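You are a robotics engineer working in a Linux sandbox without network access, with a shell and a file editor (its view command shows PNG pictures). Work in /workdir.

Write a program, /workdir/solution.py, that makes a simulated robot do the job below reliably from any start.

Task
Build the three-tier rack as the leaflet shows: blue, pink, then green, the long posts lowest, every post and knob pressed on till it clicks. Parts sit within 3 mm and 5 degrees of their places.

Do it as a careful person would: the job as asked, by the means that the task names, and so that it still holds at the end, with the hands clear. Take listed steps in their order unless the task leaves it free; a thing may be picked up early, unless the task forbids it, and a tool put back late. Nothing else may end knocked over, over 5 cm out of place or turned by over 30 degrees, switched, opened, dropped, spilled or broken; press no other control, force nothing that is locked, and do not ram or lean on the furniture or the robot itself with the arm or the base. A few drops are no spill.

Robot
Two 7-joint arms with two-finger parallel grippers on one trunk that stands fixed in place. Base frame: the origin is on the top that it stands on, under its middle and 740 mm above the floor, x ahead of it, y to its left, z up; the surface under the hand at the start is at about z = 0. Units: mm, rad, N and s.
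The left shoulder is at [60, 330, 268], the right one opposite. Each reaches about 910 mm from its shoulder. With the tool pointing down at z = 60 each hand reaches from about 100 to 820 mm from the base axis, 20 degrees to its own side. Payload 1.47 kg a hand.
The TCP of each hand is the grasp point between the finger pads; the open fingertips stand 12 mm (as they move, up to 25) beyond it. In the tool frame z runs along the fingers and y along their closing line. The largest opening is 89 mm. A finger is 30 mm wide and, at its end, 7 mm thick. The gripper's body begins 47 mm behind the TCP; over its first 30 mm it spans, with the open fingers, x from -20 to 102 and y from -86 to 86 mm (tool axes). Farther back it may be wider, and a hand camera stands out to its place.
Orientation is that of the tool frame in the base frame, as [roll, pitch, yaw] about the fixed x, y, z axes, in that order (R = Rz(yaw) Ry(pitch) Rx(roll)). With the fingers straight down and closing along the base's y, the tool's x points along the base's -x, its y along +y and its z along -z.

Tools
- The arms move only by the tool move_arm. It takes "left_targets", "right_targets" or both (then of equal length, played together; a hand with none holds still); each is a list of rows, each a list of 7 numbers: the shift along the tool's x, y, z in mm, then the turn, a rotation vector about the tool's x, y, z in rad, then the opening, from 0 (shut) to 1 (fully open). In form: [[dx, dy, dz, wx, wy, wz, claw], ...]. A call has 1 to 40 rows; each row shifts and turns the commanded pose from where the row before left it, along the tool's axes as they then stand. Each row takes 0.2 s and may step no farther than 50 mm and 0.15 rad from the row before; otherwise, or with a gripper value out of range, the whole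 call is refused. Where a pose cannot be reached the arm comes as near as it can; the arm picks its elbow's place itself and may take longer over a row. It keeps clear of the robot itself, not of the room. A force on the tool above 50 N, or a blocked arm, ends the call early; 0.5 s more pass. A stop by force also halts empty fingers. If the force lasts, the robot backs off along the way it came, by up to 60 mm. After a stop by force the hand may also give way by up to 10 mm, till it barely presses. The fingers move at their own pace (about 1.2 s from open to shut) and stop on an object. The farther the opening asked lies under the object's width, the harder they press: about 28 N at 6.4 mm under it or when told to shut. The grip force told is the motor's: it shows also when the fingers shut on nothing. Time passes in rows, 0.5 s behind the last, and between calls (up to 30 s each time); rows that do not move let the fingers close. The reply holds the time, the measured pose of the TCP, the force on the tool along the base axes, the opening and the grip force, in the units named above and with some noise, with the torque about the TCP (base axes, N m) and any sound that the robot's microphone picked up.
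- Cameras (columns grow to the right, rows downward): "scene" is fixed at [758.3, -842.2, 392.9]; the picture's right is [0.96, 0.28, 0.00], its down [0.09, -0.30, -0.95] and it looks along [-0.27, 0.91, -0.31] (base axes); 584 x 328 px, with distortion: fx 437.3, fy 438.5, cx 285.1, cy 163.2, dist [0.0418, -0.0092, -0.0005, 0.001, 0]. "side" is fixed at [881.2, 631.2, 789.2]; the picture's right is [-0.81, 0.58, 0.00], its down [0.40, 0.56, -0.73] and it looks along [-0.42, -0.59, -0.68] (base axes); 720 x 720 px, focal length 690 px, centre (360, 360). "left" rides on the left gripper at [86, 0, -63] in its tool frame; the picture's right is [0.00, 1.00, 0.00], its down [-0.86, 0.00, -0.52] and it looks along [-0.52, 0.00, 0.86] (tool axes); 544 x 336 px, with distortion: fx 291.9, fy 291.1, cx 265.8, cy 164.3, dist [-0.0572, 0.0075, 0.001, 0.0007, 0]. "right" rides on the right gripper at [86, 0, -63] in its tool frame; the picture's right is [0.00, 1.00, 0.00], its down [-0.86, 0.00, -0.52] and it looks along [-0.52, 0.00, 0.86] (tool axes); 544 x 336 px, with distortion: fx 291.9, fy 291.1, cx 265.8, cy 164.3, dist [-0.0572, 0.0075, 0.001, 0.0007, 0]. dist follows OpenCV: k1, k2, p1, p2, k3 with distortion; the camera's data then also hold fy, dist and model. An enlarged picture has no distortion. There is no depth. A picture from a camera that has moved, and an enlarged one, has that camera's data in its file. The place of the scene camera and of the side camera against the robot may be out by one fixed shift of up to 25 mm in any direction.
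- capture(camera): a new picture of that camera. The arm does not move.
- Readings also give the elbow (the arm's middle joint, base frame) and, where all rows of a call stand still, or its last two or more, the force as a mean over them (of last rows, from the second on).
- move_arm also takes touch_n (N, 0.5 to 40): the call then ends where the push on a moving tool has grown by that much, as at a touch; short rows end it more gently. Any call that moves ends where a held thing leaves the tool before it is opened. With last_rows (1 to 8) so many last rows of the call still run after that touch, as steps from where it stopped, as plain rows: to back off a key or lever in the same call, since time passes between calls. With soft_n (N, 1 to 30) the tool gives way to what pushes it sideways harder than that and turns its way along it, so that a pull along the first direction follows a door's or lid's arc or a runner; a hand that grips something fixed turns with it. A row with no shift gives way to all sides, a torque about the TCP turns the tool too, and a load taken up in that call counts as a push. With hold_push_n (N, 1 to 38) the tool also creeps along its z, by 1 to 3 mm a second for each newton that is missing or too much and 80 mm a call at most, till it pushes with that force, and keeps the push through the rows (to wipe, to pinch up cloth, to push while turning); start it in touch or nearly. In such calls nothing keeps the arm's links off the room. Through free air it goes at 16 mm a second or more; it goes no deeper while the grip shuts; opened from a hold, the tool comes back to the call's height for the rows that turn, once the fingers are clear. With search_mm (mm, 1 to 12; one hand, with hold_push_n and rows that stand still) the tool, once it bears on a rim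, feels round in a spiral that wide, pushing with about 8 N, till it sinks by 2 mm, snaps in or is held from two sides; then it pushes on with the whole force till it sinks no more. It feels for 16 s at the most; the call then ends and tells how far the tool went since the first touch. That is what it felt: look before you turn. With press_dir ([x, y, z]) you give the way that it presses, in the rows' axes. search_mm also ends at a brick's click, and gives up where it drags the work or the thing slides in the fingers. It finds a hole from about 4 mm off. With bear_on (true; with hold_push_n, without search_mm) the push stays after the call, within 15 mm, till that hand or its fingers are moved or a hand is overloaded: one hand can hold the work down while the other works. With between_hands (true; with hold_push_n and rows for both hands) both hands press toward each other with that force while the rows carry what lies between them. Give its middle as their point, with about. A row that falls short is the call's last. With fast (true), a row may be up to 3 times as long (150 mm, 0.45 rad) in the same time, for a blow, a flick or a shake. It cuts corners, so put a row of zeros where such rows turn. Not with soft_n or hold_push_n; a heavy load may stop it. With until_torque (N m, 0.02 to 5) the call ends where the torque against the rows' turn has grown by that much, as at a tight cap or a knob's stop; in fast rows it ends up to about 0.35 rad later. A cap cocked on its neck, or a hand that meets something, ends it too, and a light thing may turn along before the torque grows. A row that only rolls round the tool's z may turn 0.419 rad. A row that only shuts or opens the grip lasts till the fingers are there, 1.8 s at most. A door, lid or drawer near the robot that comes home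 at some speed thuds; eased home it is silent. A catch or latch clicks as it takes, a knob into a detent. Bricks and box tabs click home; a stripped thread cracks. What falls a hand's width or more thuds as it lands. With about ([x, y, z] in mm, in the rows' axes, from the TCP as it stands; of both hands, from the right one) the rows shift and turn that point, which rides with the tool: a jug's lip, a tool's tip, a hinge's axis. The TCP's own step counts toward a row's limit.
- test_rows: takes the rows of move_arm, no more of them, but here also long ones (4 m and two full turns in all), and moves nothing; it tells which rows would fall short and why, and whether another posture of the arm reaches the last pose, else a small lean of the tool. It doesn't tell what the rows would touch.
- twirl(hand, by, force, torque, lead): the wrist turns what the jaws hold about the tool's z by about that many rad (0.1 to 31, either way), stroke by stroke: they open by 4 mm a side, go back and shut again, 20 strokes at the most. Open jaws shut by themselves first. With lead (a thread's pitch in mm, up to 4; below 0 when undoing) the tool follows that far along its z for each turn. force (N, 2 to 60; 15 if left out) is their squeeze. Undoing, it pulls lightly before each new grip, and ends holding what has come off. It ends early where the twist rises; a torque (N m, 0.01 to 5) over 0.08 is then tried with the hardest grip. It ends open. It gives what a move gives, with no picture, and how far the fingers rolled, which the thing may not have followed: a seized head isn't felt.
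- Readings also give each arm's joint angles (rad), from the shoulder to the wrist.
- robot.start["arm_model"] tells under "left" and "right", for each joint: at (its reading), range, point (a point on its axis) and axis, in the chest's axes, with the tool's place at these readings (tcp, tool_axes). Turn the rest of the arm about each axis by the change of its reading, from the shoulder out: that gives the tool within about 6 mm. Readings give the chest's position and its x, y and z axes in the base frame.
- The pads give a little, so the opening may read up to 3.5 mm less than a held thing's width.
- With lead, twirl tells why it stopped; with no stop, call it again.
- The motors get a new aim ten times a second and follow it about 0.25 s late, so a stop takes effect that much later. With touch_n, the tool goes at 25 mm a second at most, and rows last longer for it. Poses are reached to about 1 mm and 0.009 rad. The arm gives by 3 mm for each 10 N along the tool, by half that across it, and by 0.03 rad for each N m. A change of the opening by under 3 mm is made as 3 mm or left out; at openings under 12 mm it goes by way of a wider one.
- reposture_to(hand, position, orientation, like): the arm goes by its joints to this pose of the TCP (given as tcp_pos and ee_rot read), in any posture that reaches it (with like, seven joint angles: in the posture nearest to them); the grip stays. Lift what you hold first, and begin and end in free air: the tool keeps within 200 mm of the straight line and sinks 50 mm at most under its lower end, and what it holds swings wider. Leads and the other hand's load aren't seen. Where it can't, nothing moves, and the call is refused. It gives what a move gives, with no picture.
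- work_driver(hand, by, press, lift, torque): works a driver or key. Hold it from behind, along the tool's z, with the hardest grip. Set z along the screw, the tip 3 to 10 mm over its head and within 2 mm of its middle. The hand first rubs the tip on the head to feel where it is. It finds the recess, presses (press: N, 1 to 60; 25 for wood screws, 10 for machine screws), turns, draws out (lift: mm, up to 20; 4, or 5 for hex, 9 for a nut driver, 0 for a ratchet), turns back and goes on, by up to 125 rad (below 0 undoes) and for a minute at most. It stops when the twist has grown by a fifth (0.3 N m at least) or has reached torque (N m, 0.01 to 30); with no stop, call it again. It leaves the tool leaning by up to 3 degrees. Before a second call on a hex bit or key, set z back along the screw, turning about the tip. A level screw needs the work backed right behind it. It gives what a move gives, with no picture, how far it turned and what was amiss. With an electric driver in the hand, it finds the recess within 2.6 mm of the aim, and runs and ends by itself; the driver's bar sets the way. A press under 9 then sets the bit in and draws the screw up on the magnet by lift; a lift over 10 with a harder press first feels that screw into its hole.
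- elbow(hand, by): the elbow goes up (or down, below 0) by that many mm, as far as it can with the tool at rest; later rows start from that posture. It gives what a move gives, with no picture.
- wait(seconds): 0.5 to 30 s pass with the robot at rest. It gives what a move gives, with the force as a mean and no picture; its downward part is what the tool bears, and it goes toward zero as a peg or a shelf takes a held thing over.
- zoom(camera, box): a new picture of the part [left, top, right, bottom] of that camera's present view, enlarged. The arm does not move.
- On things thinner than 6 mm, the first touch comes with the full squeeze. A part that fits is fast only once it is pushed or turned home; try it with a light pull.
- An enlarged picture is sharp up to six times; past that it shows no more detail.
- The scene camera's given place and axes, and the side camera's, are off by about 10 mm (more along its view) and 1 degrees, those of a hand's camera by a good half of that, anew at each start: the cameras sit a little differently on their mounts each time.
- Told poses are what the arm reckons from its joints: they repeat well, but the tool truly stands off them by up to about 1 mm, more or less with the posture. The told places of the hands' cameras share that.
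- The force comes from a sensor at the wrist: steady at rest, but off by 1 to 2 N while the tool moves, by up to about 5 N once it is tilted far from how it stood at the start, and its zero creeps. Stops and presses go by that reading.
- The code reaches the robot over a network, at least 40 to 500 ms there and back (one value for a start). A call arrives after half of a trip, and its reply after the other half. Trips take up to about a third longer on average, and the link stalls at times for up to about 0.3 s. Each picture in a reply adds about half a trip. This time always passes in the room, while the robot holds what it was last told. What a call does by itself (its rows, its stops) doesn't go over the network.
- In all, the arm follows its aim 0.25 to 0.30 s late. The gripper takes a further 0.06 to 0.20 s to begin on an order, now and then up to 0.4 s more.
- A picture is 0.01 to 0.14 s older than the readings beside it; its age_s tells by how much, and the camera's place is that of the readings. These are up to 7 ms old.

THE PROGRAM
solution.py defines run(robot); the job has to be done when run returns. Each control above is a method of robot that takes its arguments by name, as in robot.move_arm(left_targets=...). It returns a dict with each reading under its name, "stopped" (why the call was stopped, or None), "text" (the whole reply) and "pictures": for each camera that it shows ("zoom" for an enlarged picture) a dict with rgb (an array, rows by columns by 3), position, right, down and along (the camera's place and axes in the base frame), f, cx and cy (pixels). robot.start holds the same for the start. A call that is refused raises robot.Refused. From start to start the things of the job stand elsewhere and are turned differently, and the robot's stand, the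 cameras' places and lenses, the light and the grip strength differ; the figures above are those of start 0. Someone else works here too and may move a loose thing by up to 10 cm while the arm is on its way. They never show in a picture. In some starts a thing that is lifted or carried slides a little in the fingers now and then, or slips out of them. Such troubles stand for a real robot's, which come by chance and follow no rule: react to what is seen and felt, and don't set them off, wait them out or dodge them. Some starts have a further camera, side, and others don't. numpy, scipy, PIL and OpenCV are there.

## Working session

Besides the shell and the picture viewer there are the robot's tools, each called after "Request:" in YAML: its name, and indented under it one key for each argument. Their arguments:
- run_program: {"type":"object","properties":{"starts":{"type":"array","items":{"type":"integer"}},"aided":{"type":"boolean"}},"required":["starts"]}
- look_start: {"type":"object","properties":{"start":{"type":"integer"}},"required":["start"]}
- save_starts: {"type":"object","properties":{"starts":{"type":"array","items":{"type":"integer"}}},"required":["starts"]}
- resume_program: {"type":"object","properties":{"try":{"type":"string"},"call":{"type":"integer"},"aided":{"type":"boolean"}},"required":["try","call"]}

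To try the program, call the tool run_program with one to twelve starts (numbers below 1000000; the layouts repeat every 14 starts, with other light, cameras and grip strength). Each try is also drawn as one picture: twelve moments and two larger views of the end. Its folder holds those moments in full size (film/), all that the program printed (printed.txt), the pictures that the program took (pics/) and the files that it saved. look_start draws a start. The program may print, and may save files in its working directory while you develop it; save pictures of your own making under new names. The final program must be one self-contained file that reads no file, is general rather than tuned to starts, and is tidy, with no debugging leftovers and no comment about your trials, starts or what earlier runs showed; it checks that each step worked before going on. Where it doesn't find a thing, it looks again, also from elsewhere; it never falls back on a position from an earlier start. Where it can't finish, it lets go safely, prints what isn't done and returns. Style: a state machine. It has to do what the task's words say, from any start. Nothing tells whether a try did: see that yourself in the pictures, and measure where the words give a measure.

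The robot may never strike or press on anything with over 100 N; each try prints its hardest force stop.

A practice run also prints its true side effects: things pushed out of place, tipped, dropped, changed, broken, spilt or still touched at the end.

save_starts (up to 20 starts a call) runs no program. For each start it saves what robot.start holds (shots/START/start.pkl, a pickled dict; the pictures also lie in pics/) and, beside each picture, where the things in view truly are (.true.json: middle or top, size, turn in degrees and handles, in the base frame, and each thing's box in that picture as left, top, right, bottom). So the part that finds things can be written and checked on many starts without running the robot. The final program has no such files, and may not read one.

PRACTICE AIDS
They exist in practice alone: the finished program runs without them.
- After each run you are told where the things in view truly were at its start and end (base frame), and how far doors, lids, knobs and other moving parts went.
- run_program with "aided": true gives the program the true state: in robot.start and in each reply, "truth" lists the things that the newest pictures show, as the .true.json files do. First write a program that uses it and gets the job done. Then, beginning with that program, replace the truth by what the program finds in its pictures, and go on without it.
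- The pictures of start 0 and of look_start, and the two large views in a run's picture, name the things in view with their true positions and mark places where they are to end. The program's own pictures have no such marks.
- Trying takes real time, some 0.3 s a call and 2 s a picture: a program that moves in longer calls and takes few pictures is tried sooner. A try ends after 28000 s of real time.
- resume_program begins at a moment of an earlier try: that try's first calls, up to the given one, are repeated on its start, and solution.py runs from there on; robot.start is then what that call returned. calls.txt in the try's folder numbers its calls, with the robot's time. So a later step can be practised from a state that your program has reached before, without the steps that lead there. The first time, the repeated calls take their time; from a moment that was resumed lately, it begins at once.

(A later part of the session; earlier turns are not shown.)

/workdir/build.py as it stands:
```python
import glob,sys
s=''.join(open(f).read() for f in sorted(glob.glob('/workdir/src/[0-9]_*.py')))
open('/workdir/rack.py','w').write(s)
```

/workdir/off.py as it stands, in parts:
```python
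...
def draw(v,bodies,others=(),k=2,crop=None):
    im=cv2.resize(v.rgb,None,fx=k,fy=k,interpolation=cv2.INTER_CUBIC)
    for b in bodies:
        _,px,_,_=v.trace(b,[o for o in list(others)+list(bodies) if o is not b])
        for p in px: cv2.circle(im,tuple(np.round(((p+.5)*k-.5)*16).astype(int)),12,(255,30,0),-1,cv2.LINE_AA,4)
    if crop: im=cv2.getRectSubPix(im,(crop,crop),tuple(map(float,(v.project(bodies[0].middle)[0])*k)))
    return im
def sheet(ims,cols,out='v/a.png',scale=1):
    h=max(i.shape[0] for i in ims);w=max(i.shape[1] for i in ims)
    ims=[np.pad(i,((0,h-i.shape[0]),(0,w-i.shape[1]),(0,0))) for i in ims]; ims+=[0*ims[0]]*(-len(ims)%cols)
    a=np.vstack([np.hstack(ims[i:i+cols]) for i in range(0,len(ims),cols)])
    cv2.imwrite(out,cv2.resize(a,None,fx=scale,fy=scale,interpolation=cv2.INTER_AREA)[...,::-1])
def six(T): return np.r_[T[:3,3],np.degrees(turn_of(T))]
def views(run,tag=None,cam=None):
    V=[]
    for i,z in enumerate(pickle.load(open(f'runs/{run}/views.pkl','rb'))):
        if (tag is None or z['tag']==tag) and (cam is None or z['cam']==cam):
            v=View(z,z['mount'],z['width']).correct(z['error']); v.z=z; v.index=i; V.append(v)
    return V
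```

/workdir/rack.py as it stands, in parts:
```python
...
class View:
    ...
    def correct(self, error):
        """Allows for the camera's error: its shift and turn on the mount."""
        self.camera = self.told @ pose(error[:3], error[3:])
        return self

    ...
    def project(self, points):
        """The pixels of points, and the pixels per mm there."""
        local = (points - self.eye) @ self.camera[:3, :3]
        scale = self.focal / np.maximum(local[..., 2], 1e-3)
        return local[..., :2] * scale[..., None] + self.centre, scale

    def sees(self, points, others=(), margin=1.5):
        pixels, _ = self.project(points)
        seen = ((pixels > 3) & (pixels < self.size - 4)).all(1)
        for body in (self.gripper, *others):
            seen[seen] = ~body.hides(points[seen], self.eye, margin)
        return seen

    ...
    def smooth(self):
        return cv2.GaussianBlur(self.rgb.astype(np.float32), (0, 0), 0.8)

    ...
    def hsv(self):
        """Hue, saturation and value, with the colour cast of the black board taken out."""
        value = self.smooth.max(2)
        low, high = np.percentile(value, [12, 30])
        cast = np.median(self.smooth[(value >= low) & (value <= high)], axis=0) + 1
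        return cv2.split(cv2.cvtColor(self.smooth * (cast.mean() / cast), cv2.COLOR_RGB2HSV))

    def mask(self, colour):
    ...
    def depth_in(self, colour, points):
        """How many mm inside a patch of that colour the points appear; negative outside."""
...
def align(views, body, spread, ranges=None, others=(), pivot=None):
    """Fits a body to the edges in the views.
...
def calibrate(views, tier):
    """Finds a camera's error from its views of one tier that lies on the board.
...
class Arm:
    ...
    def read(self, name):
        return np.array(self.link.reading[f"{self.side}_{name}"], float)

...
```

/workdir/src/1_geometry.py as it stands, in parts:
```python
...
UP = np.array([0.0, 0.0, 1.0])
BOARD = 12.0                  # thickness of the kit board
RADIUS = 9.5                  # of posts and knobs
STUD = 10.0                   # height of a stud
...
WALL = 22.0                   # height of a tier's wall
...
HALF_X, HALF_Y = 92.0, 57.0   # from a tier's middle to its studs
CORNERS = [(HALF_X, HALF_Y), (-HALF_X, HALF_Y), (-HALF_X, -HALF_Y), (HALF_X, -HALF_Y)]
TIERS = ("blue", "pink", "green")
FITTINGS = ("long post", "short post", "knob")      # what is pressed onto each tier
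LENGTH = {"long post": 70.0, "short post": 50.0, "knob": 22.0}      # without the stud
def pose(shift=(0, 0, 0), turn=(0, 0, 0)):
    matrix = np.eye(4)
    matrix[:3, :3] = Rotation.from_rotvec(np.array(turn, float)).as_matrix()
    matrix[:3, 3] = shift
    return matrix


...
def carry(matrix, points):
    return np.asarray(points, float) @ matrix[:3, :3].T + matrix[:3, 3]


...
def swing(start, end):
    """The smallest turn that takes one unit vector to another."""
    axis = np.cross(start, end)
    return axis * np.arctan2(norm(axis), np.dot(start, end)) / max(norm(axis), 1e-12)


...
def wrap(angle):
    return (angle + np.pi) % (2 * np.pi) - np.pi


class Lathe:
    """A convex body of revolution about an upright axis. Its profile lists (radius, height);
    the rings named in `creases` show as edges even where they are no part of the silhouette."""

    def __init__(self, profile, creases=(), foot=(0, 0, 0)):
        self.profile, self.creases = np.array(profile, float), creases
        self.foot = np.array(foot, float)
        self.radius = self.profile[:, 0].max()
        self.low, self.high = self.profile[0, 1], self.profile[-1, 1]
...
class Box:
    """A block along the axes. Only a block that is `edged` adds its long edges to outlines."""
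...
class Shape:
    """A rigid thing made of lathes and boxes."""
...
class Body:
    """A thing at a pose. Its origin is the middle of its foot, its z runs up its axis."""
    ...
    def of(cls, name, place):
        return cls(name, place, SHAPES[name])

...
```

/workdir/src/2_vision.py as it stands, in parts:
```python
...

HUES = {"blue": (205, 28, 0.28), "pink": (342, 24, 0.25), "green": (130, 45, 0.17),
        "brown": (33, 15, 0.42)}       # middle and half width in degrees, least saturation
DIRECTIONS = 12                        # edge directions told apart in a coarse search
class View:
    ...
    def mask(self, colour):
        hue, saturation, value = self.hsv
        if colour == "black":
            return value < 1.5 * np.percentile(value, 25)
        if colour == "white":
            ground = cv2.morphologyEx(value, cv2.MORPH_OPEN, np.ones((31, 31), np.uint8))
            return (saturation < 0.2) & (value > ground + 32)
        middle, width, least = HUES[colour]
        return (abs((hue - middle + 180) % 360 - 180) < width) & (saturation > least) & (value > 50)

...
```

```bash
cd /workdir && cat > src/3_finding.py <<'E'

def plane_grid(step, height):
    """Points over the whole working area at one height, as rows by columns by 3."""
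    x, y = np.meshgrid(np.arange(130, 700, step), np.arange(-680, 680, step), indexing="ij")
    return np.dstack([x, y, np.full(x.shape, height)]).astype(float)


def shortfall(views, colour, balls, others=()):
    """How many mm each ball sticks out of that colour's patches, on average over the views."""
    total, count = np.zeros(len(balls)), np.zeros(len(balls))
    for view in views:
        seen = view.sees(balls[:, :3], others, margin=5)
        total[seen] += (balls[seen, 3] - view.depth_in(colour, balls[seen, :3])).clip(0, 10)
        count += seen
    return np.where(count > 1, total / count.clip(1), 10)


def nearest(views, body, count, others=()):
    """The views that show the body best."""
    def merit(view):
        return view.sees(body.balls[:, :3], others).mean() / norm(view.eye - body.middle)
    return sorted(views, key=merit)[-count:]


def tier_guesses(views, name):
    """The places where a patch of the tier's colour has a tier's size, best first."""
    step = 4.0
    grid = plane_grid(step, BOARD + WALL / 2)
    balls = np.c_[grid.reshape(-1, 3), np.full(grid.size // 3, -4.0)]
    cover = (shortfall(views, name, balls) < 4).reshape(grid.shape[:2]).astype(np.float32)
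    x, y = np.mgrid[-36:37, -36:37] * step
    yaws, scores = np.arange(0, np.pi, np.pi / 60), []
    for yaw in yaws:
        beyond = np.maximum(abs(x * np.cos(yaw) + y * np.sin(yaw)) - HALF_X,
                            abs(y * np.cos(yaw) - x * np.sin(yaw)) - HALF_Y)
        inside, ring = beyond < 8, (beyond >= 8) & (beyond < 28)
        scores.append(cv2.filter2D(cover, -1, inside / inside.sum() - 0.6 * ring / ring.sum()))
    best, turn = np.max(scores, axis=0), np.argmax(scores, axis=0)
    while best.max() > 0.4:
        cell = np.unravel_index(best.argmax(), best.shape)
        yield Body.of(name, pose((*grid[cell][:2], BOARD), yaws[turn[cell]] * UP))
        best[norm(grid - grid[cell], axis=2) < 120] = 0


def find_tier(views, name, others=(), count=3):
    """The loose tier of that colour, or None."""
    for guess in tier_guesses(views, name):
        tier, support = align(nearest(views, guess, count, others), guess,
                              (20, 20, 5, 0.05, 0.05, 0.2),
                              {0: (16, 2), 1: (16, 2), 2: (6, 6), 5: (0.1, 0.025)}, others)
        if support > 0.55:
            return tier
    return None


def resting(name, middle, axis):
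    """A post or knob with the middle of its body at a point."""
    return Body.of(name, pose(middle, swing(UP, axis + 1e-9)) @ pose(-LENGTH[name] / 2 * UP))


def body_middle(part):
    return carry(part.pose, LENGTH[part.name] / 2 * UP)


def fit_part(views, part, others=(), roam=4.0, sink=0.5):
    """Fits a loose post or knob near where it is thought to be, whichever way round it lies."""
    axes = [part.axis]
    if abs(part.axis[2]) < 0.7:
        axes.append(-part.axis)
    fits = []
    for axis in axes:
        guess = resting(part.name, body_middle(part), axis)
        ranges = {0: (roam, 1), 1: (roam, 1), 5: (0.18 * (abs(axis[2]) < 0.7), 0.06)}
        fits.append(align(views, guess, (6, 6, sink, 0.03 * sink, 0.03 * sink, 0.3), ranges, others))
    return max(fits, key=lambda fit: fit[1])


def part_guesses(views, floors, others):
    """Rows of (merit, kind, middle, axis) for posts and knobs that fit into the white patches."""
    rows = [np.empty((0, 8))]
    level = [(np.cos(a), np.sin(a), 0) for a in np.arange(32) * np.pi / 16]
    for floor in floors:
        seeds = plane_grid(2.5, floor + RADIUS).reshape(-1, 3)
        seeds = seeds[sum(view.depth_in("white", seeds) > 4 for view in views) > 1]
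        seeds = seeds[shortfall(views, "white", np.c_[seeds, np.full(len(seeds), RADIUS)], others) < 4]
        for (kind, name), axis in product(enumerate(FITTINGS), np.array(level + [UP])):
            length = LENGTH[name]
            if not len(seeds) or (name == "knob" and not axis[2]):
                continue
            middles = seeds + axis[2] * (length / 2 - RADIUS) * UP
            beads = [(*(s * axis), RADIUS) for s in
                     np.linspace(RADIUS - length / 2, length / 2 - RADIUS, int(length / 12) + 1)]
            if name != "knob":
                beads.append((*((length + STUD) / 2 * axis), STUD / 2))
            balls = np.c_[middles, np.zeros(len(middles))][:, None] + beads
            misses = shortfall(views, "white", balls.reshape(-1, 4), others).reshape(len(seeds), -1)
            merit = (4 - (misses.mean(1) + misses.max(1)) / 2) * length
            rows.append(np.c_[merit, 0 * merit + kind, middles, 0 * middles + axis][merit > 0])
    return np.vstack(rows)


def find_parts(views, floors, others):
    """The posts and knobs that stand or lie on any of the floors, each with its support."""
    guesses, found = part_guesses(views, floors, others), []
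    for _ in range(60):
        if not len(guesses):
            break
        row = guesses[guesses[:, 0].argmax()]
        guess = resting(FITTINGS[int(row[1])], row[2:5], row[5:])
        known = [*others, *(part for part, _ in found)]
        spent = (guesses[:, 1] == row[1]) & (norm(guesses[:, 2:5] - row[2:5], axis=1) < 9)
        if all(gap(guess.balls, body.balls) > -8 for body in known):
            part, support = fit_part(nearest(views, guess, 4, known), guess, known, sink=3.0)
            if support > 0.6:
                found.append((part, support))
                spent |= cdist(guesses[:, 2:5], part.balls[:, :3]).min(1) < 15
        guesses = guesses[~spent]
    return found


def find_pegs(views, others):
    """The brown pegs that stand on the board."""
    seeds = plane_grid(2.0, BOARD + 6).reshape(-1, 3)
    seeds = seeds[sum(view.depth_in("brown", seeds) > 2.5 for view in views) > 1]
    misses = shortfall(views, "brown", np.c_[seeds, np.full(len(seeds), 4.5)], others)
    pegs = []
    while len(seeds) and misses.min() < 3.5:
        seed = seeds[misses.argmin()]
        pegs.append(Body.of("peg", pose((*seed[:2], BOARD))))
        misses[norm(seeds - seed, axis=1) < 15] = np.inf
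    return pegs


def bare_spots(views, others):
    """Points of the board around which nothing but board is seen."""
    spots = plane_grid(12.0, BOARD).reshape(-1, 3)
    return spots[shortfall(views, "black", np.c_[spots, np.full(len(spots), 45.0)], others) < 3]

E
python3 - <<'E'
s=open('/workdir/src/1_geometry.py').read()
s=s.replace('''class Lathe:''','''def gap(balls, others):
    """The least distance between two sets of balls, each given as rows of (centre, radius)."""
    return (cdist(balls[:, :3], others[:, :3]) - balls[:, 3:] - others[:, 3]).min(initial=np.inf)


class Lathe:''')
open('/workdir/src/1_geometry.py','w').write(s)
E
python3 build.py; cat > t5.py <<'E'
from off import *
import sys,glob,os
runs=sys.argv[1:] or [os.path.basename(p) for p in sorted(glob.glob('runs/00[78]_*'))]
ims=[]
for run in runs:
    V=views(run,'survey'); t=time.time()
    truth={(t['name'],tuple(np.round(np.array(t['centre'])/1))):t for v in V for t in v.z['truth']}.values()
    blue=find_tier(V,'blue',count=1); t1=time.time()
    for h in('left','right'):
        S=[v for v in V if v.z['cam']==h]
        c,T,s=calibrate(views(run,'cal',h)+nearest(S,blue,3),blue)
        for v in S: v.correct(c)
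        print(run,h,c*[1,1,1,100,100,100],six(T.pose),'%.2f'%s)
    t2=time.time(); tiers=[T]+[find_tier(V,n) for n in TIERS[1:]]; t3=time.time()
    P=find_parts(V,(12,0),tiers); t4=time.time(); G=find_pegs(V,tiers+[p for p,_ in P]); sp=bare_spots(V,tiers)
    out=[]
    for b,s in [(b,1) for b in tiers[1:]]+P:
        c=carry(b.pose,UP*{'knob':11,'long post':40,'short post':30}.get(b.name,18))
        tr=min([x for x in truth if b.name in x['name']],key=lambda x:norm(c-x['centre']))
        a=b.pose[:3,0] if b.name in TIERS else b.axis
        out.append('%s %.2f e%.1f%s'%(b.name[:2],s,norm(c-tr['centre']),' a%.0f'%np.degrees(wrap(np.arctan2(a[1],a[0])-np.radians(tr['yaw']))) if abs(a[2])<.5 else ''))
    print('  ',len(P),'; '.join(out),'pegs',len(G),'spots',len(sp),'times',np.diff([t,t1,t2,t3,t4,time.time()]))
    for v in(V[3],V[7]):
        im=draw(v,tiers+[p for p,_ in P]+G,k=1)
        for p in v.project(sp)[0]: cv2.circle(im,tuple(p.astype(int)),1,(0,255,0),-1)
        ims.append(im)
sheet(ims,4,scale=.9)
E
python3 t5.py
```

```text
007_start40 left [-1.87  4.77  7.66  0.57  0.87  0.15] [409.5   44.65  12.26   0.22   0.05  89.94] 0.86
007_start40 right [ 2.59  1.28 -5.59  0.79  0.07 -0.12] [409.96  45.12  12.61   0.25   0.04  90.06] 0.89
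   2 pi 1.00 e0.8 a-0; gr 1.00 e1.0 a180; lo 0.92 e0.9; lo 0.93 e0.6 pegs 2 spots 139 times [ 0.74  4.04  1.55 68.56  0.26]
007_start41 left [-4.88 -2.    4.03  0.58 -0.72 -0.33] [410.   -55.04  12.69   0.09   0.05  89.97] 0.87
007_start41 right [-1.2   2.73 -1.75  1.16  0.55  0.7 ] [410.19 -54.69  12.46   0.16   0.05  90.01] 0.87Traceback (most recent call last):
  File "/workdir/t5.py", line 15, in <module>
    P=find_parts(V,(12,0),tiers); t4=time.time(); G=find_pegs(V,tiers+[p for p,_ in P]); sp=bare_spots(V,tiers)
  File "/workdir/rack.py", line 604, in find_parts
    guesses, found = part_guesses(views, floors, others), []
                     ~~~~~~~~~~~~^^^^^^^^^^^^^^^^^^^^^^^
  File "/workdir/rack.py", line 585, in part_guesses
    seeds = seeds[shortfall(views, "white", np.c_[seeds, np.full(len(seeds), RADIUS)], others) < 4]
                  ~~~~~~~~~^^^^^^^^^^^^^^^^^^^^^^^^^^^^^^^^^^^^^^^^^^^^^^^^^^^^^^^^^^^^^^^^^^^
  File "/workdir/rack.py", line 512, in shortfall
    seen = view.sees(balls[:, :3], others, margin=5)
  File "/workdir/rack.py", line 305, in sees
    seen[seen] = ~body.hides(points[seen], self.eye, margin)
                  ^^^^^^^^^^
AttributeError: 'NoneType' object has no attribute 'hides'
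```

View /workdir/v/a.png

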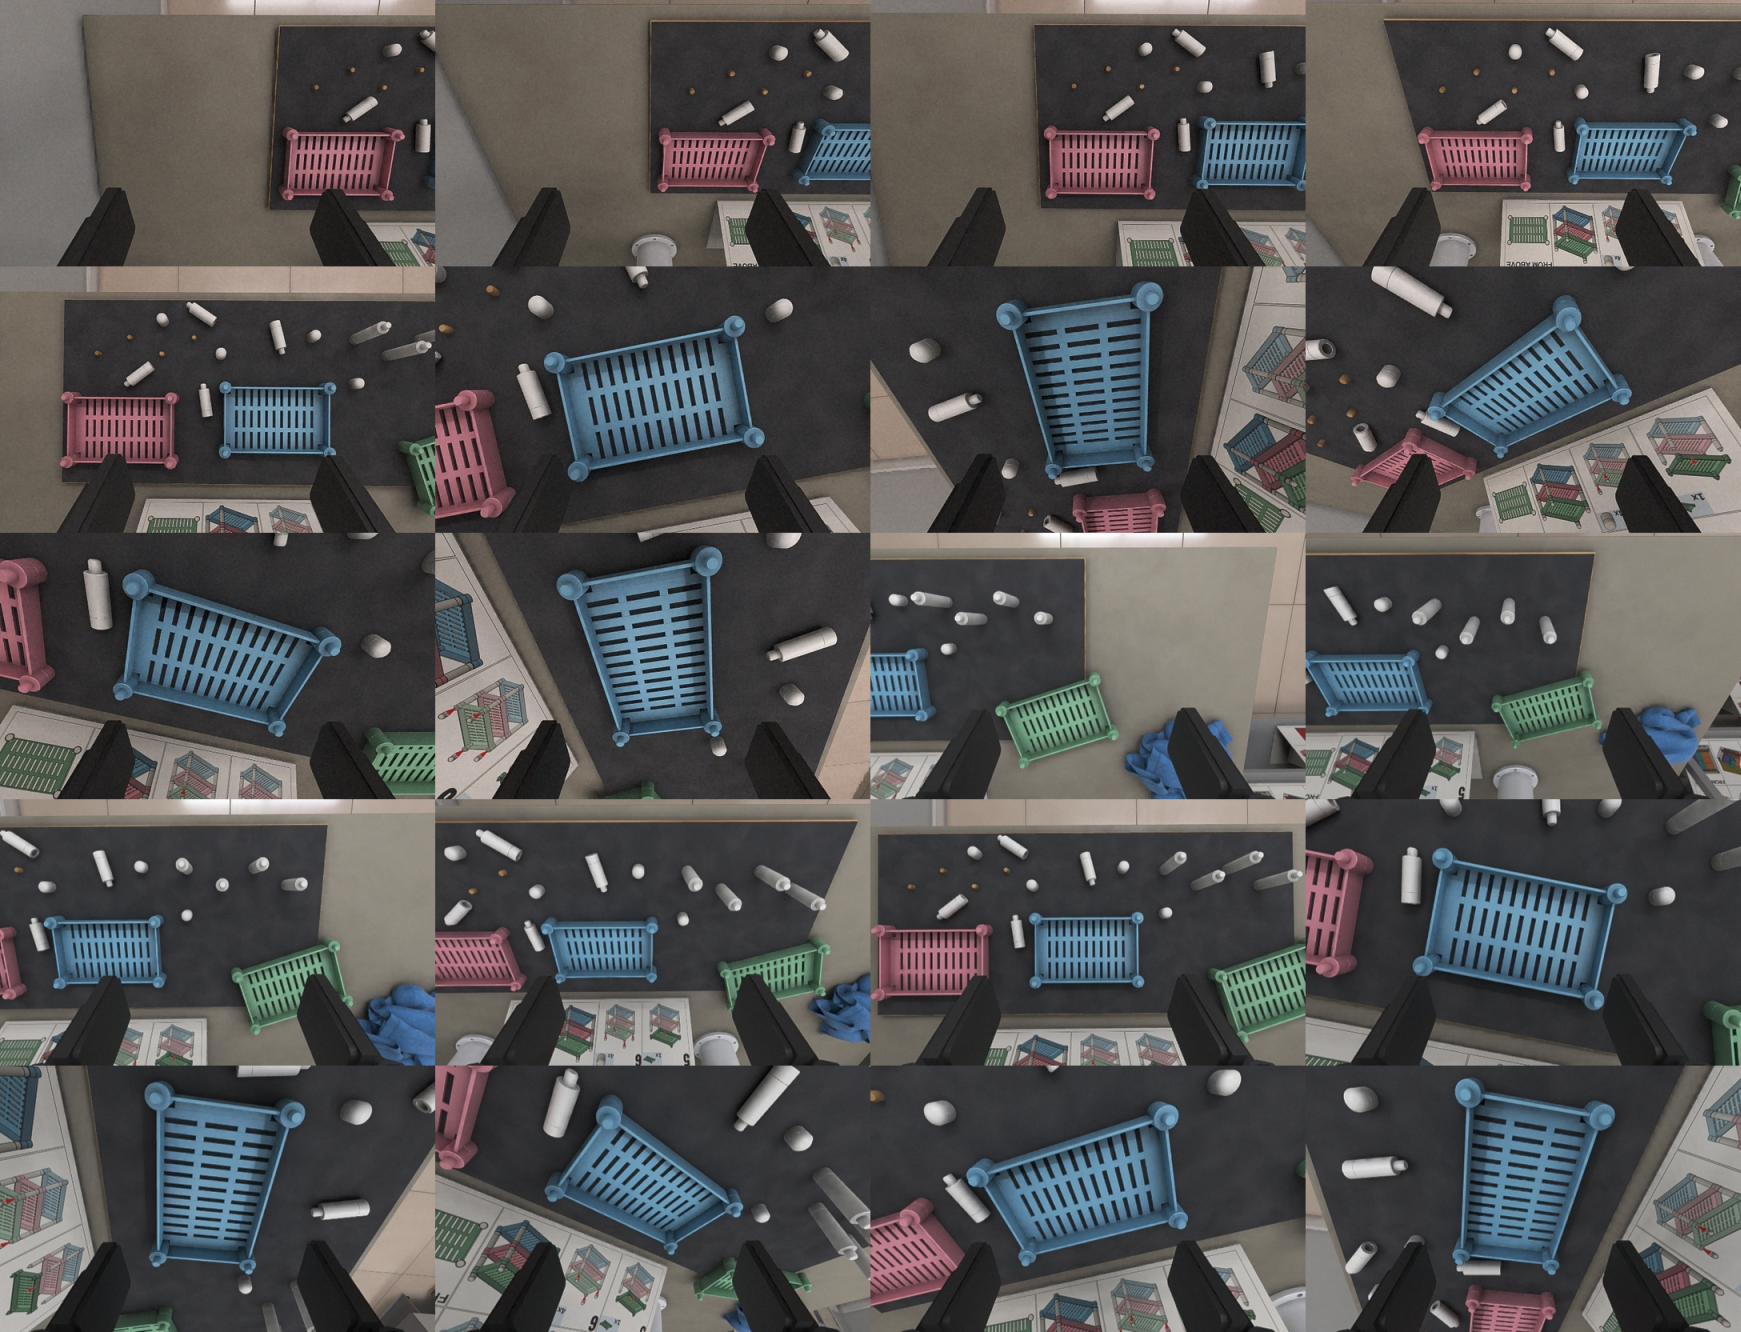

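```bash
cd /workdir && cat > t6.py <<'E'
from off import *
import sys,glob,os
runs=sys.argv[1:] or [os.path.basename(p) for p in sorted(glob.glob('runs/00[78]_*'))]
ims=[]
for run in runs:
    V=views(run,'survey')
    for v in(V[2],V[7]):
        im=v.rgb//3
        for n,c in dict(black=(0,0,0),white=(255,255,255),blue=(0,100,255),pink=(255,0,150),green=(0,255,0),brown=(255,150,0)).items(): im[v.mask(n)]=c
        ims.append(im)
        value=v.smooth.max(2); lo,hi=np.percentile(value,[12,30]); cast=np.median(v.smooth[(value>=lo)&(value<=hi)],axis=0)
        g=cv2.morphologyEx(v.smooth.min(2),cv2.MORPH_TOPHAT,np.ones((31,31),'u1')); w=np.median(v.smooth[g>np.percentile(g,99.5)],axis=0)
        print(run,cast,cast/cast.mean(),w,w/w.mean())
sheet(ims,4,scale=.8)
E
python3 t6.py
```

```text
007_start40 [72.88 74.02 76.13] [0.98 1.   1.02] [254.28 254.32 254.07] [1. 1. 1.]
007_start40 [58.37 60.08 61.97] [0.97 1.   1.03] [207.38 209.81 208.69] [0.99 1.01 1.  ]
007_start41 [49.11 47.32 48.55] [1.02 0.98 1.  ] [198.05 190.39 186.14] [1.03 0.99 0.97]
007_start41 [51.98 52.62 55.2 ] [0.98 0.99 1.04] [213.96 213.5  213.56] [1. 1. 1.]
008_start42 [52.33 52.67 54.04] [0.99 0.99 1.02] [216.37 215.28 211.07] [1.01 1.   0.99]
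008_start42 [59.38 59.27 60.8 ] [0.99 0.99 1.02] [225.62 222.57 218.53] [1.02 1.   0.98]
008_start44 [53.93 50.48 50.38] [1.05 0.98 0.98] [209.1  196.67 187.97] [1.06 0.99 0.95]
008_start44 [49.49 48.39 48.79] [1.01 0.99 1.  ] [184.55 177.82 170.78] [1.04 1.   0.96]
008_start48 [69.91 65.33 64.32] [1.05 0.98 0.97] [248.85 236.11 224.09] [1.05 1.   0.95]
008_start48 [63.86 61.68 63.03] [1.02 0.98 1.  ] [229.75 222.91 219.24] [1.03 1.   0.98]
008_start51 [56.04 55.17 55.06] [1.01 1.   0.99] [217.78 212.84 205.23] [1.03 1.   0.97]
008_start51 [53.57 57.44 59.37] [0.94 1.01 1.05] [196.87 205.26 202.64] [0.98 1.02 1.01]
008_start52 [48.74 47.37 48.65] [1.01 0.98 1.01] [201.49 195.16 190.2 ] [1.03 1.   0.97]
008_start52 [49.18 45.66 44.35] [1.06 0.98 0.96] [184.6  170.55 158.15] [1.08 1.   0.92]
008_start53 [60.36 64.49 69.86] [0.93 0.99 1.08] [233.93 243.14 247.86] [0.97 1.01 1.03]
008_start53 [57.41 62.19 68.5 ] [0.92 0.99 1.09] [223.11 233.69 242.54] [0.96 1.   1.04]
```

View /workdir/v/a.png

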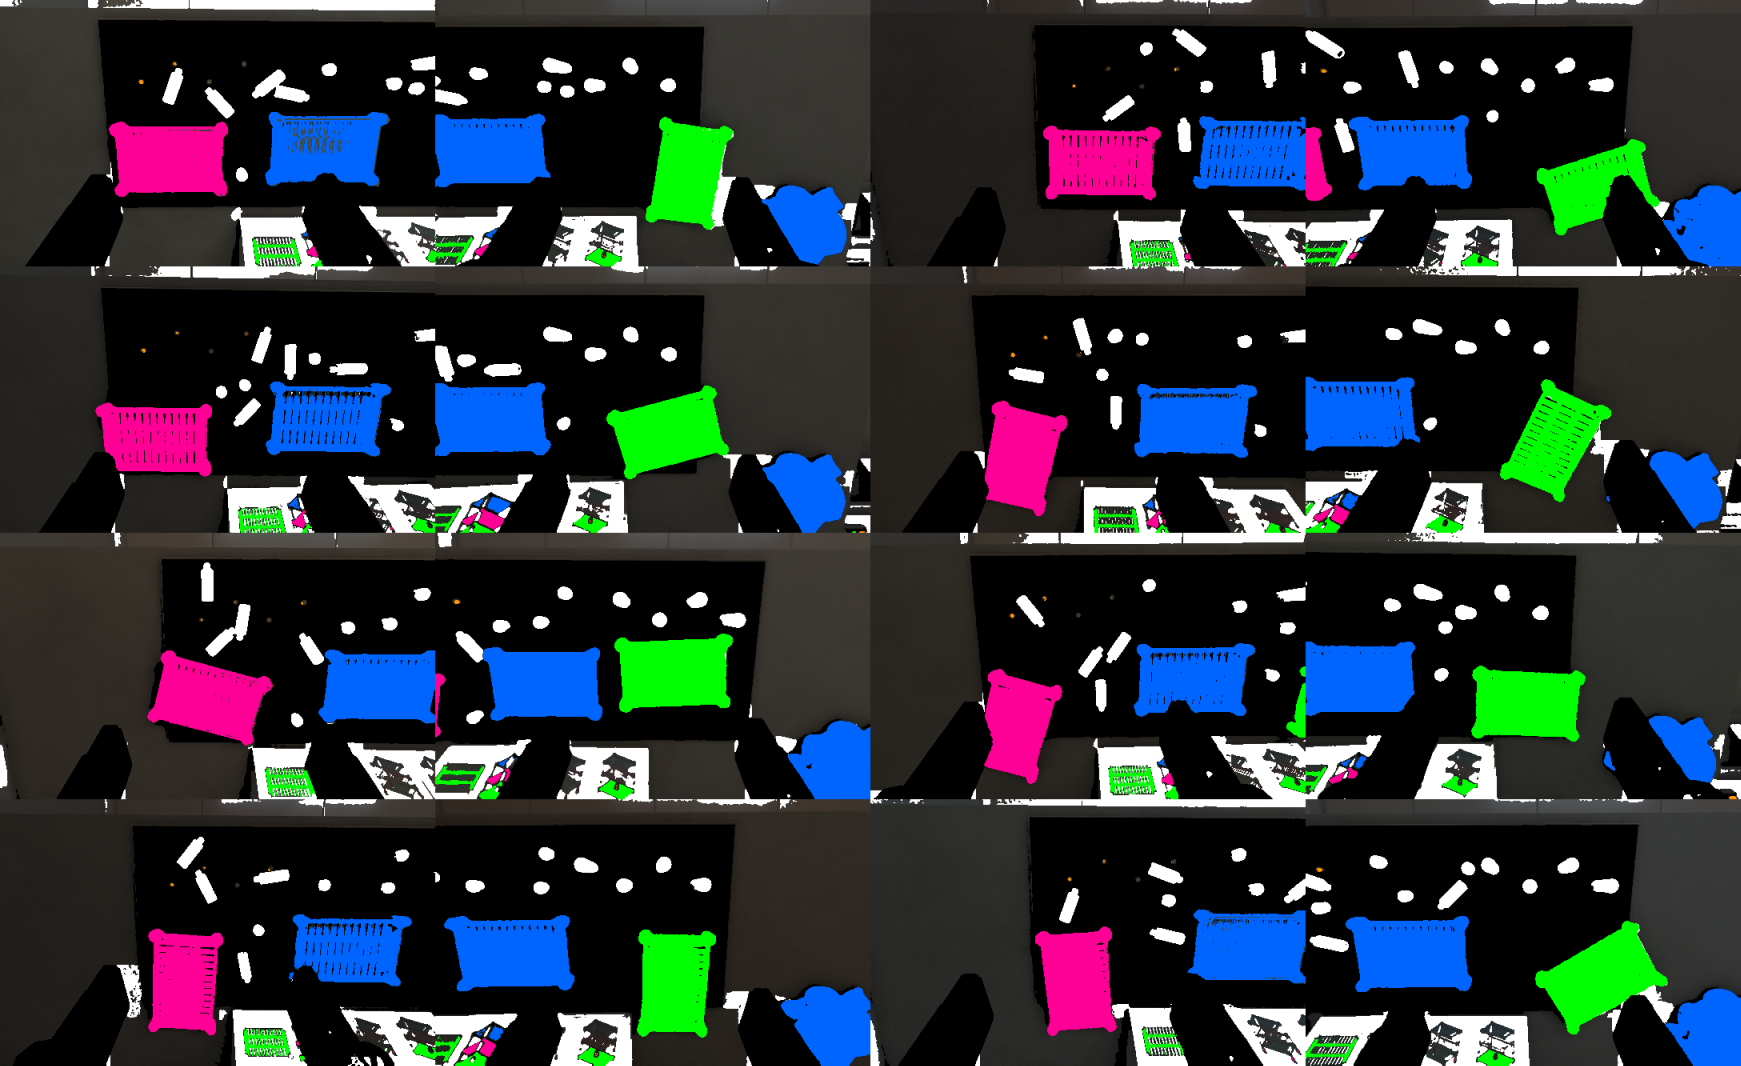

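```bash
cd /workdir && grep -h -o '"name": "three[^}]*' shots/{3,4,6,9}/pics/*.true.json | cut -c1-220 | sort -u | head -5; python3 - <<'E'
s=open('/workdir/src/3_finding.py').read()
s=s.replace('''def resting(''','''def find_leaflet(views):
    """The wide white sheet that leans back behind the board, as a slab; or None."""
    grid = plane_grid(4.0, 4.0)
    balls = np.c_[grid.reshape(-1, 3), np.zeros(grid.size // 3)]
    cover = (shortfall(views, "paper", balls) < 4).reshape(grid.shape[:2]).astype(np.uint8)
    _, labels, sizes, _ = cv2.connectedComponentsWithStats(cover)
    sheets = [label for label, (_, _, width, depth, _) in enumerate(sizes)
              if label and width > 70 and depth > 12]
    if not sheets:
        return None
    x, y, _ = grid[labels == sheets[0]].T
    foot = np.percentile(x, 98) + 4
    left, right = np.percentile(y[x > foot - 30], [100, 0])
    slab = Box((-24, right - 10, 0), (0, left + 10, LEAFLET_HEIGHT))
    return Body("leaflet", pose((foot, 0, 0), (0, -LEAFLET_LEAN, 0)), Shape([slab]))


def resting(''')
s=s.replace('''def shortfall(views, colour, balls, others=()):
    """How many mm each ball sticks out of that colour's patches, on average over the views."""''','''def shortfall(views, colour, balls, others=(), snug=False):
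    """How many mm each ball sticks out of that colour's patches, on average over the views.
    With `snug`, a patch that is much wider than the ball counts against it as well."""''')
s=s.replace('''        total[seen] += (balls[seen, 3] - view.depth_in(colour, balls[seen, :3])).clip(0, 10)
''','''        out = balls[seen, 3] - view.depth_in(colour, balls[seen, :3])
        total[seen] += np.maximum(out, snug * (-4 - out)).clip(0, 10)
''')
a=s.index('def part_guesses'); b=s.index('def find_parts')
s=s[:a]+'''def part_guesses(views, floors, others):
    """Rows of (merit, kind, middle, axis) for posts and knobs that fit into the white patches."""
    step = 2.0

    def misses_at(points, radius):
        return shortfall(views, "white", np.c_[points, np.full(len(points), radius)], others, True)

    rows = [np.empty((0, 8))]
    for floor in floors:
        grid = plane_grid(step, floor + RADIUS)
        votes = sum(view.depth_in("white", grid.reshape(-1, 3)) > 1 for view in views)
        white = votes.reshape(grid.shape[:2]) > 1
        lying = {radius: np.full(white.shape, 10.0) for radius in (RADIUS, STUD / 2)}
        for radius, field in lying.items():
            field[white] = misses_at(grid[white], radius)
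        cells = np.argwhere(lying[RADIUS] < 6)
        seeds = grid[tuple(cells.T)]
        for (kind, name), turn in product(enumerate(FITTINGS), range(33)):
            length = LENGTH[name]
            beads = [(s, RADIUS) for s in np.linspace(0, length - 2 * RADIUS, int(length / 12) + 1)]
            beads += [(length - RADIUS + STUD / 2, STUD / 2)] * (name != "knob")
            if turn == 0:
                axis = UP
                misses = [misses_at(seeds + s * UP, radius) for s, radius in beads]
            elif name != "knob":
                axis = np.array([np.cos(turn * np.pi / 16), np.sin(turn * np.pi / 16), 0])
                misses = [lying[radius][tuple((np.rint(cells + s * axis[:2] / step).astype(int)
                                               % white.shape).T)] for s, radius in beads]
            else:
                continue
            merit = (3.5 - np.sqrt(np.mean(np.square(misses), axis=0))) * length
            middles = seeds + (length / 2 - RADIUS) * axis
            rows.append(np.c_[merit, 0 * merit + kind, middles, 0 * middles + axis][merit > 0])
    return np.vstack(rows)


'''+s[b:]
s=s.replace('(20, 20, 5, 0.05, 0.05, 0.2)','(20, 20, 5, 0.1, 0.1, 0.2)')
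open('/workdir/src/3_finding.py','w').write(s)
s=open('/workdir/src/2_vision.py').read()
s=s.replace('"blue": (205, 28, 0.28), "pink": (342, 24, 0.25), "green": (130, 45, 0.17)','"blue": (203, 30, 0.22), "pink": (342, 24, 0.22), "green": (130, 45, 0.15)').replace('(33, 15, 0.42)','(33, 15, 0.24)')
s=s.replace('''        if colour == "white":''','''        if colour == "paper":
            return (saturation < 0.15) & (value > 3 * np.percentile(value, 25))
        if colour == "white":''').replace('ground + 32','ground + 28')
open('/workdir/src/2_vision.py','w').write(s)
s=open('/workdir/src/1_geometry.py').read()
s=s.replace('TIERS = (','LEAFLET_HEIGHT, LEAFLET_LEAN = 305.0, 0.47\nTIERS = (')
open('/workdir/src/1_geometry.py','w').write(s)
s=open('/workdir/t5.py').read()
s=s.replace("    P=find_parts(V,(12,0),tiers)","    print([x and six(x.pose) for x in tiers[1:]]); tiers=[x for x in tiers if x]; Lf=find_leaflet(V); print(Lf and (Lf.foot,Lf.shape.solids[0].low,Lf.shape.solids[0].high))\n    P=find_parts(V,(12,0),tiers+[Lf])")
open('/workdir/t5.py','w').write(s)
E
python3 build.py; python3 t5.py
```

```text
"name": "three-tier rack leaflet", "centre": [165.0, 3.0, 133.0], "size": [420.0, 193.0, 265.0], "yaw": 92.0, "tilt": 0, "foot_top_z": [0.0, 265.0]
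"name": "three-tier rack leaflet", "centre": [165.0, 3.0, 133.0], "size": [420.0, 193.0, 265.0], "yaw": 92.0, "tilt": 0, "foot_top_z": [0.0, 265.0], "box": [380, 83, 692, 382]
"name": "three-tier rack leaflet", "centre": [165.0, 3.0, 133.0], "size": [420.0, 193.0, 265.0], "yaw": 92.0, "tilt": 0, "foot_top_z": [0.0, 265.0], "box": [83, 79, 253, 216]
"name": "three-tier rack leaflet", "centre": [166.0, 4.0, 133.0], "size": [420.0, 193.0, 265.0], "yaw": 91.0, "tilt": 0, "foot_top_z": [0.0, 265.0]
"name": "three-tier rack leaflet", "centre": [166.0, 4.0, 133.0], "size": [420.0, 193.0, 265.0], "yaw": 91.0, "tilt": 0, "foot_top_z": [0.0, 265.0], "box": [-17, -15, 225, 61]
007_start40 left [-1.87  4.76  7.65  0.57  0.87  0.14] [409.5   44.64  12.27   0.22   0.05  89.95] 0.86
007_start40 right [ 2.59  1.29 -5.6   0.8   0.07 -0.13] [409.96  45.12  12.61   0.26   0.05  90.06] 0.88
[array([389.88, 324.71,  12.74,   0.66,   0.5 ,  89.91]), array([ 361.56, -329.27,   12.78,    0.04,    0.2 ,  171.93])]
NoneTraceback (most recent call last):
  File "/workdir/t5.py", line 16, in <module>
    P=find_parts(V,(12,0),tiers+[Lf]); t4=time.time(); G=find_pegs(V,tiers+[p for p,_ in P]); sp=bare_spots(V,tiers)
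  File "/workdir/rack.py", line 638, in find_parts
    guesses, found = part_guesses(views, floors, others), []
                     ~~~~~~~~~~~~^^^^^^^^^^^^^^^^^^^^^^^
  File "/workdir/rack.py", line 614, in part_guesses
    field[white] = misses_at(grid[white], radius)
                   ~~~~~~~~~^^^^^^^^^^^^^^^^^^^^^
  File "/workdir/rack.py", line 605, in misses_at
    return shortfall(views, "white", np.c_[points, np.full(len(points), radius)], others, True)
  File "/workdir/rack.py", line 516, in shortfall
    seen = view.sees(balls[:, :3], others, margin=5)
  File "/workdir/rack.py", line 306, in sees
    seen[seen] = ~body.hides(points[seen], self.eye, margin)
                  ^^^^^^^^^^
AttributeError: 'NoneType' object has no attribute 'hides'
```

```bash
cd /workdir && cat > t6.py <<'E'
from off import *
import sys,glob,os
runs=sys.argv[1:] or [os.path.basename(p) for p in sorted(glob.glob('runs/00[78]_*'))]
ims=[]
for run in runs:
    V=views(run,'survey'); g=plane_grid(4.,4.); P=g.reshape(-1,3); A=[]
    for v in V:
        px=v.project(P)[0].reshape(*g.shape[:2],2).astype('f4'); a=cv2.remap(v.hsv[2],px,None,cv2.INTER_LINEAR)/np.percentile(v.hsv[2],25)
        a[~v.sees(P,margin=5).reshape(g.shape[:2])]=np.nan; A.append(a)
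    m=np.nanmedian(A,0); print(run,'table',m[20,25:60:8],m[20,300:330:8],'paper',np.percentile(m[15:30,130:190],[10,50,90]))
    ims.append(np.dstack([np.nan_to_num(m*60).clip(0,255).astype('u1')]*3))
    for c in('white','paper'):
        s=shortfall(V,c,np.c_[P,0*P[:,0]]).reshape(g.shape[:2]); ims.append(np.dstack([255-s*25,255-s*25,(s<4)*255]).astype('u1'))
sheet(ims,3,scale=1.2)
E
python3 t6.py 2>/dev/null
```

```text
007_start40 table [2.37 2.48 2.33 1.45 1.68] [2.03 2.02 1.96 1.98] paper [2.09 2.75 3.17]
007_start41 table [1.63 1.17 2.09 2.14 2.17] [1.68 1.71 1.69 1.76] paper [2.1 2.7 3.1]
008_start42 table [2.01 2.19 1.81 1.14 1.28] [1.95 1.94 1.9  1.9 ] paper [2.05 2.59 3.1 ]
008_start44 table [2.04 2.39 2.34 1.18 0.92] [2.   2.   1.93 2.  ] paper [2.31 2.87 3.23]
008_start48 table [1.81 1.33 2.08 2.11 2.13] [1.61 1.71 1.66 1.82] paper [1.96 2.61 3.08]
008_start51 table [2.41 2.63 2.43 1.72 1.42] [1.9  1.99 2.   2.03] paper [2.16 2.69 3.25]
008_start52 table [2.08 1.24 1.68 1.59 2.04] [1.96 1.92 1.88 1.84] paper [1.99 2.57 3.21]
008_start53 table [1.66 1.36 2.09 2.2  2.17] [1.85 1.82 1.79 1.87] paper [2.03 2.45 2.99]
```

View /workdir/v/a.png

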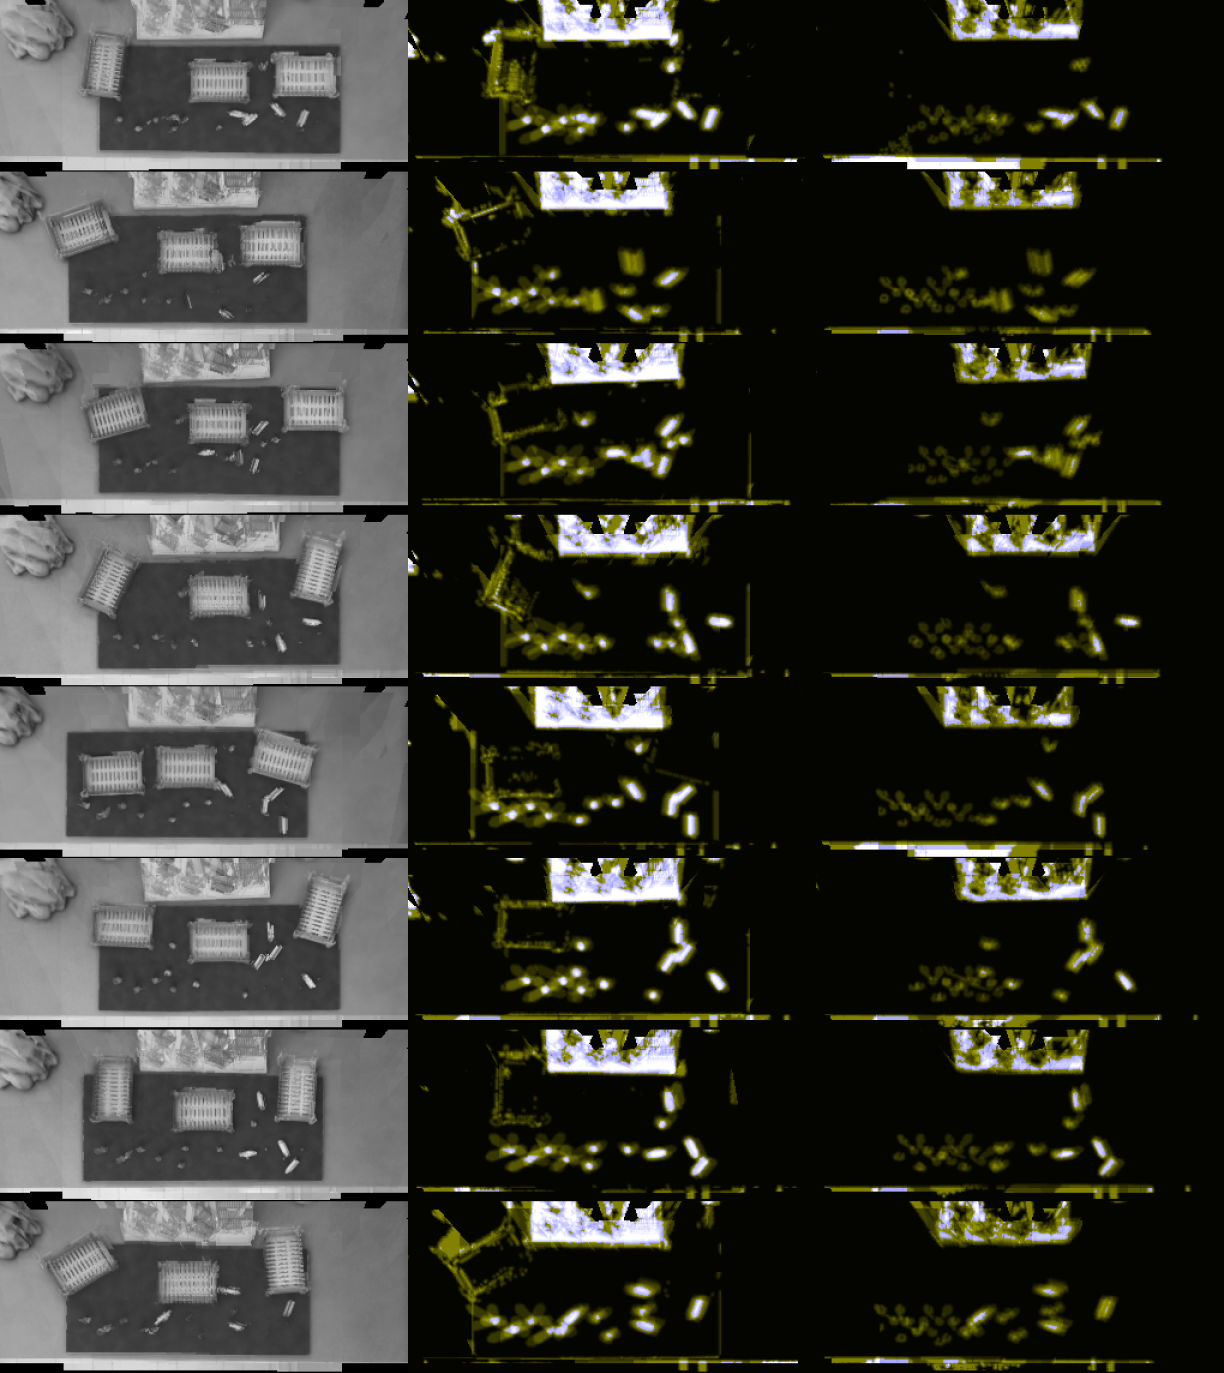

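```bash
cd /workdir && python3 - <<'E'
from off import *
for run in('007_start41','008_start53','008_start42'):
    for v in views(run)[::2]:
        print(v.index,sorted((tuple(map(int,t['centre'][:2])),int(t['yaw'])) for t in v.z['truth'] if 'short' in t['name']))
E
```

```text
0 [((445, 73), -81), ((489, 197), -143), ((559, -60), -76), ((604, 82), 146)]
2 [((445, 73), -81), ((489, 197), -143), ((559, -60), -76), ((604, 82), 146)]
4 [((445, 73), -81), ((489, 197), -143), ((559, -60), -76), ((604, 82), 146)]
6 [((445, 73), -81), ((489, 197), -143), ((559, -60), -76), ((604, 82), 146)]
8 [((445, 73), -81), ((489, 197), -143), ((559, -60), -76), ((604, 82), 146)]
10 [((445, 73), -81), ((489, 197), -143), ((559, -60), -76), ((604, 82), 146)]
12 [((445, 73), -81), ((489, 197), -143), ((559, -60), -76), ((604, 82), 146)]
14 [((445, 73), -81), ((489, 197), -143), ((559, -60), -76), ((604, 82), 146)]
16 [((445, 73), -81), ((489, 197), -143), ((559, -60), -76), ((604, 82), 146)]
18 [((445, 73), -81), ((489, 197), -143), ((559, -60), -76), ((604, 82), 146)]
0 [((430, 98), 78), ((485, 274), -21), ((514, -131), 134), ((539, 108), -111)]
2 [((430, 98), 78), ((485, 274), -21), ((514, -131), 134), ((539, 108), -111)]
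4 [((430, 98), 78), ((485, 274), -21), ((514, -131), 134), ((539, 108), -111)]
6 [((430, 98), 78), ((485, 274), -21), ((514, -131), 134), ((539, 108), -111)]
8 [((430, 98), 78), ((485, 274), -21), ((514, -131), 134), ((539, 108), -111)]
10 [((430, 98), 78), ((485, 274), -21), ((514, -131), 134), ((539, 108), -111)]
12 [((430, 98), 78), ((485, 274), -21), ((514, -131), 134), ((539, 108), -111)]
14 [((430, 98), 78), ((485, 274), -21), ((514, -131), 134), ((539, 108), -111)]
16 [((430, 98), 78), ((485, 274), -21), ((514, -131), 134), ((539, 108), -111)]
18 [((430, 98), 78), ((485, 274), -21), ((514, -131), 134), ((539, 108), -111)]
0 [((418, 189), 139), ((502, 13), 93), ((513, 116), -175), ((542, 166), -17)]
2 [((418, 189), 139), ((502, 13), 93), ((513, 116), -175), ((542, 166), -17)]
4 [((418, 189), 139), ((502, 13), 93), ((513, 116), -175), ((542, 166), -17)]
6 [((418, 189), 139), ((502, 13), 93), ((513, 116), -175), ((542, 166), -17)]
8 [((418, 189), 139), ((502, 13), 93), ((513, 116), -175), ((542, 166), -17)]
10 [((418, 189), 139), ((502, 13), 93), ((513, 116), -175), ((542, 166), -17)]
12 [((418, 189), 139), ((502, 13), 93), ((513, 116), -175), ((542, 166), -17)]
14 [((418, 189), 139), ((502, 13), 93), ((513, 116), -175), ((542, 166), -17)]
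16 [((418, 189), 139), ((502, 13), 93), ((513, 116), -175), ((542, 166), -17)]
18 [((418, 189), 139), ((502, 13), 93), ((513, 116), -175), ((542, 166), -17)]
```

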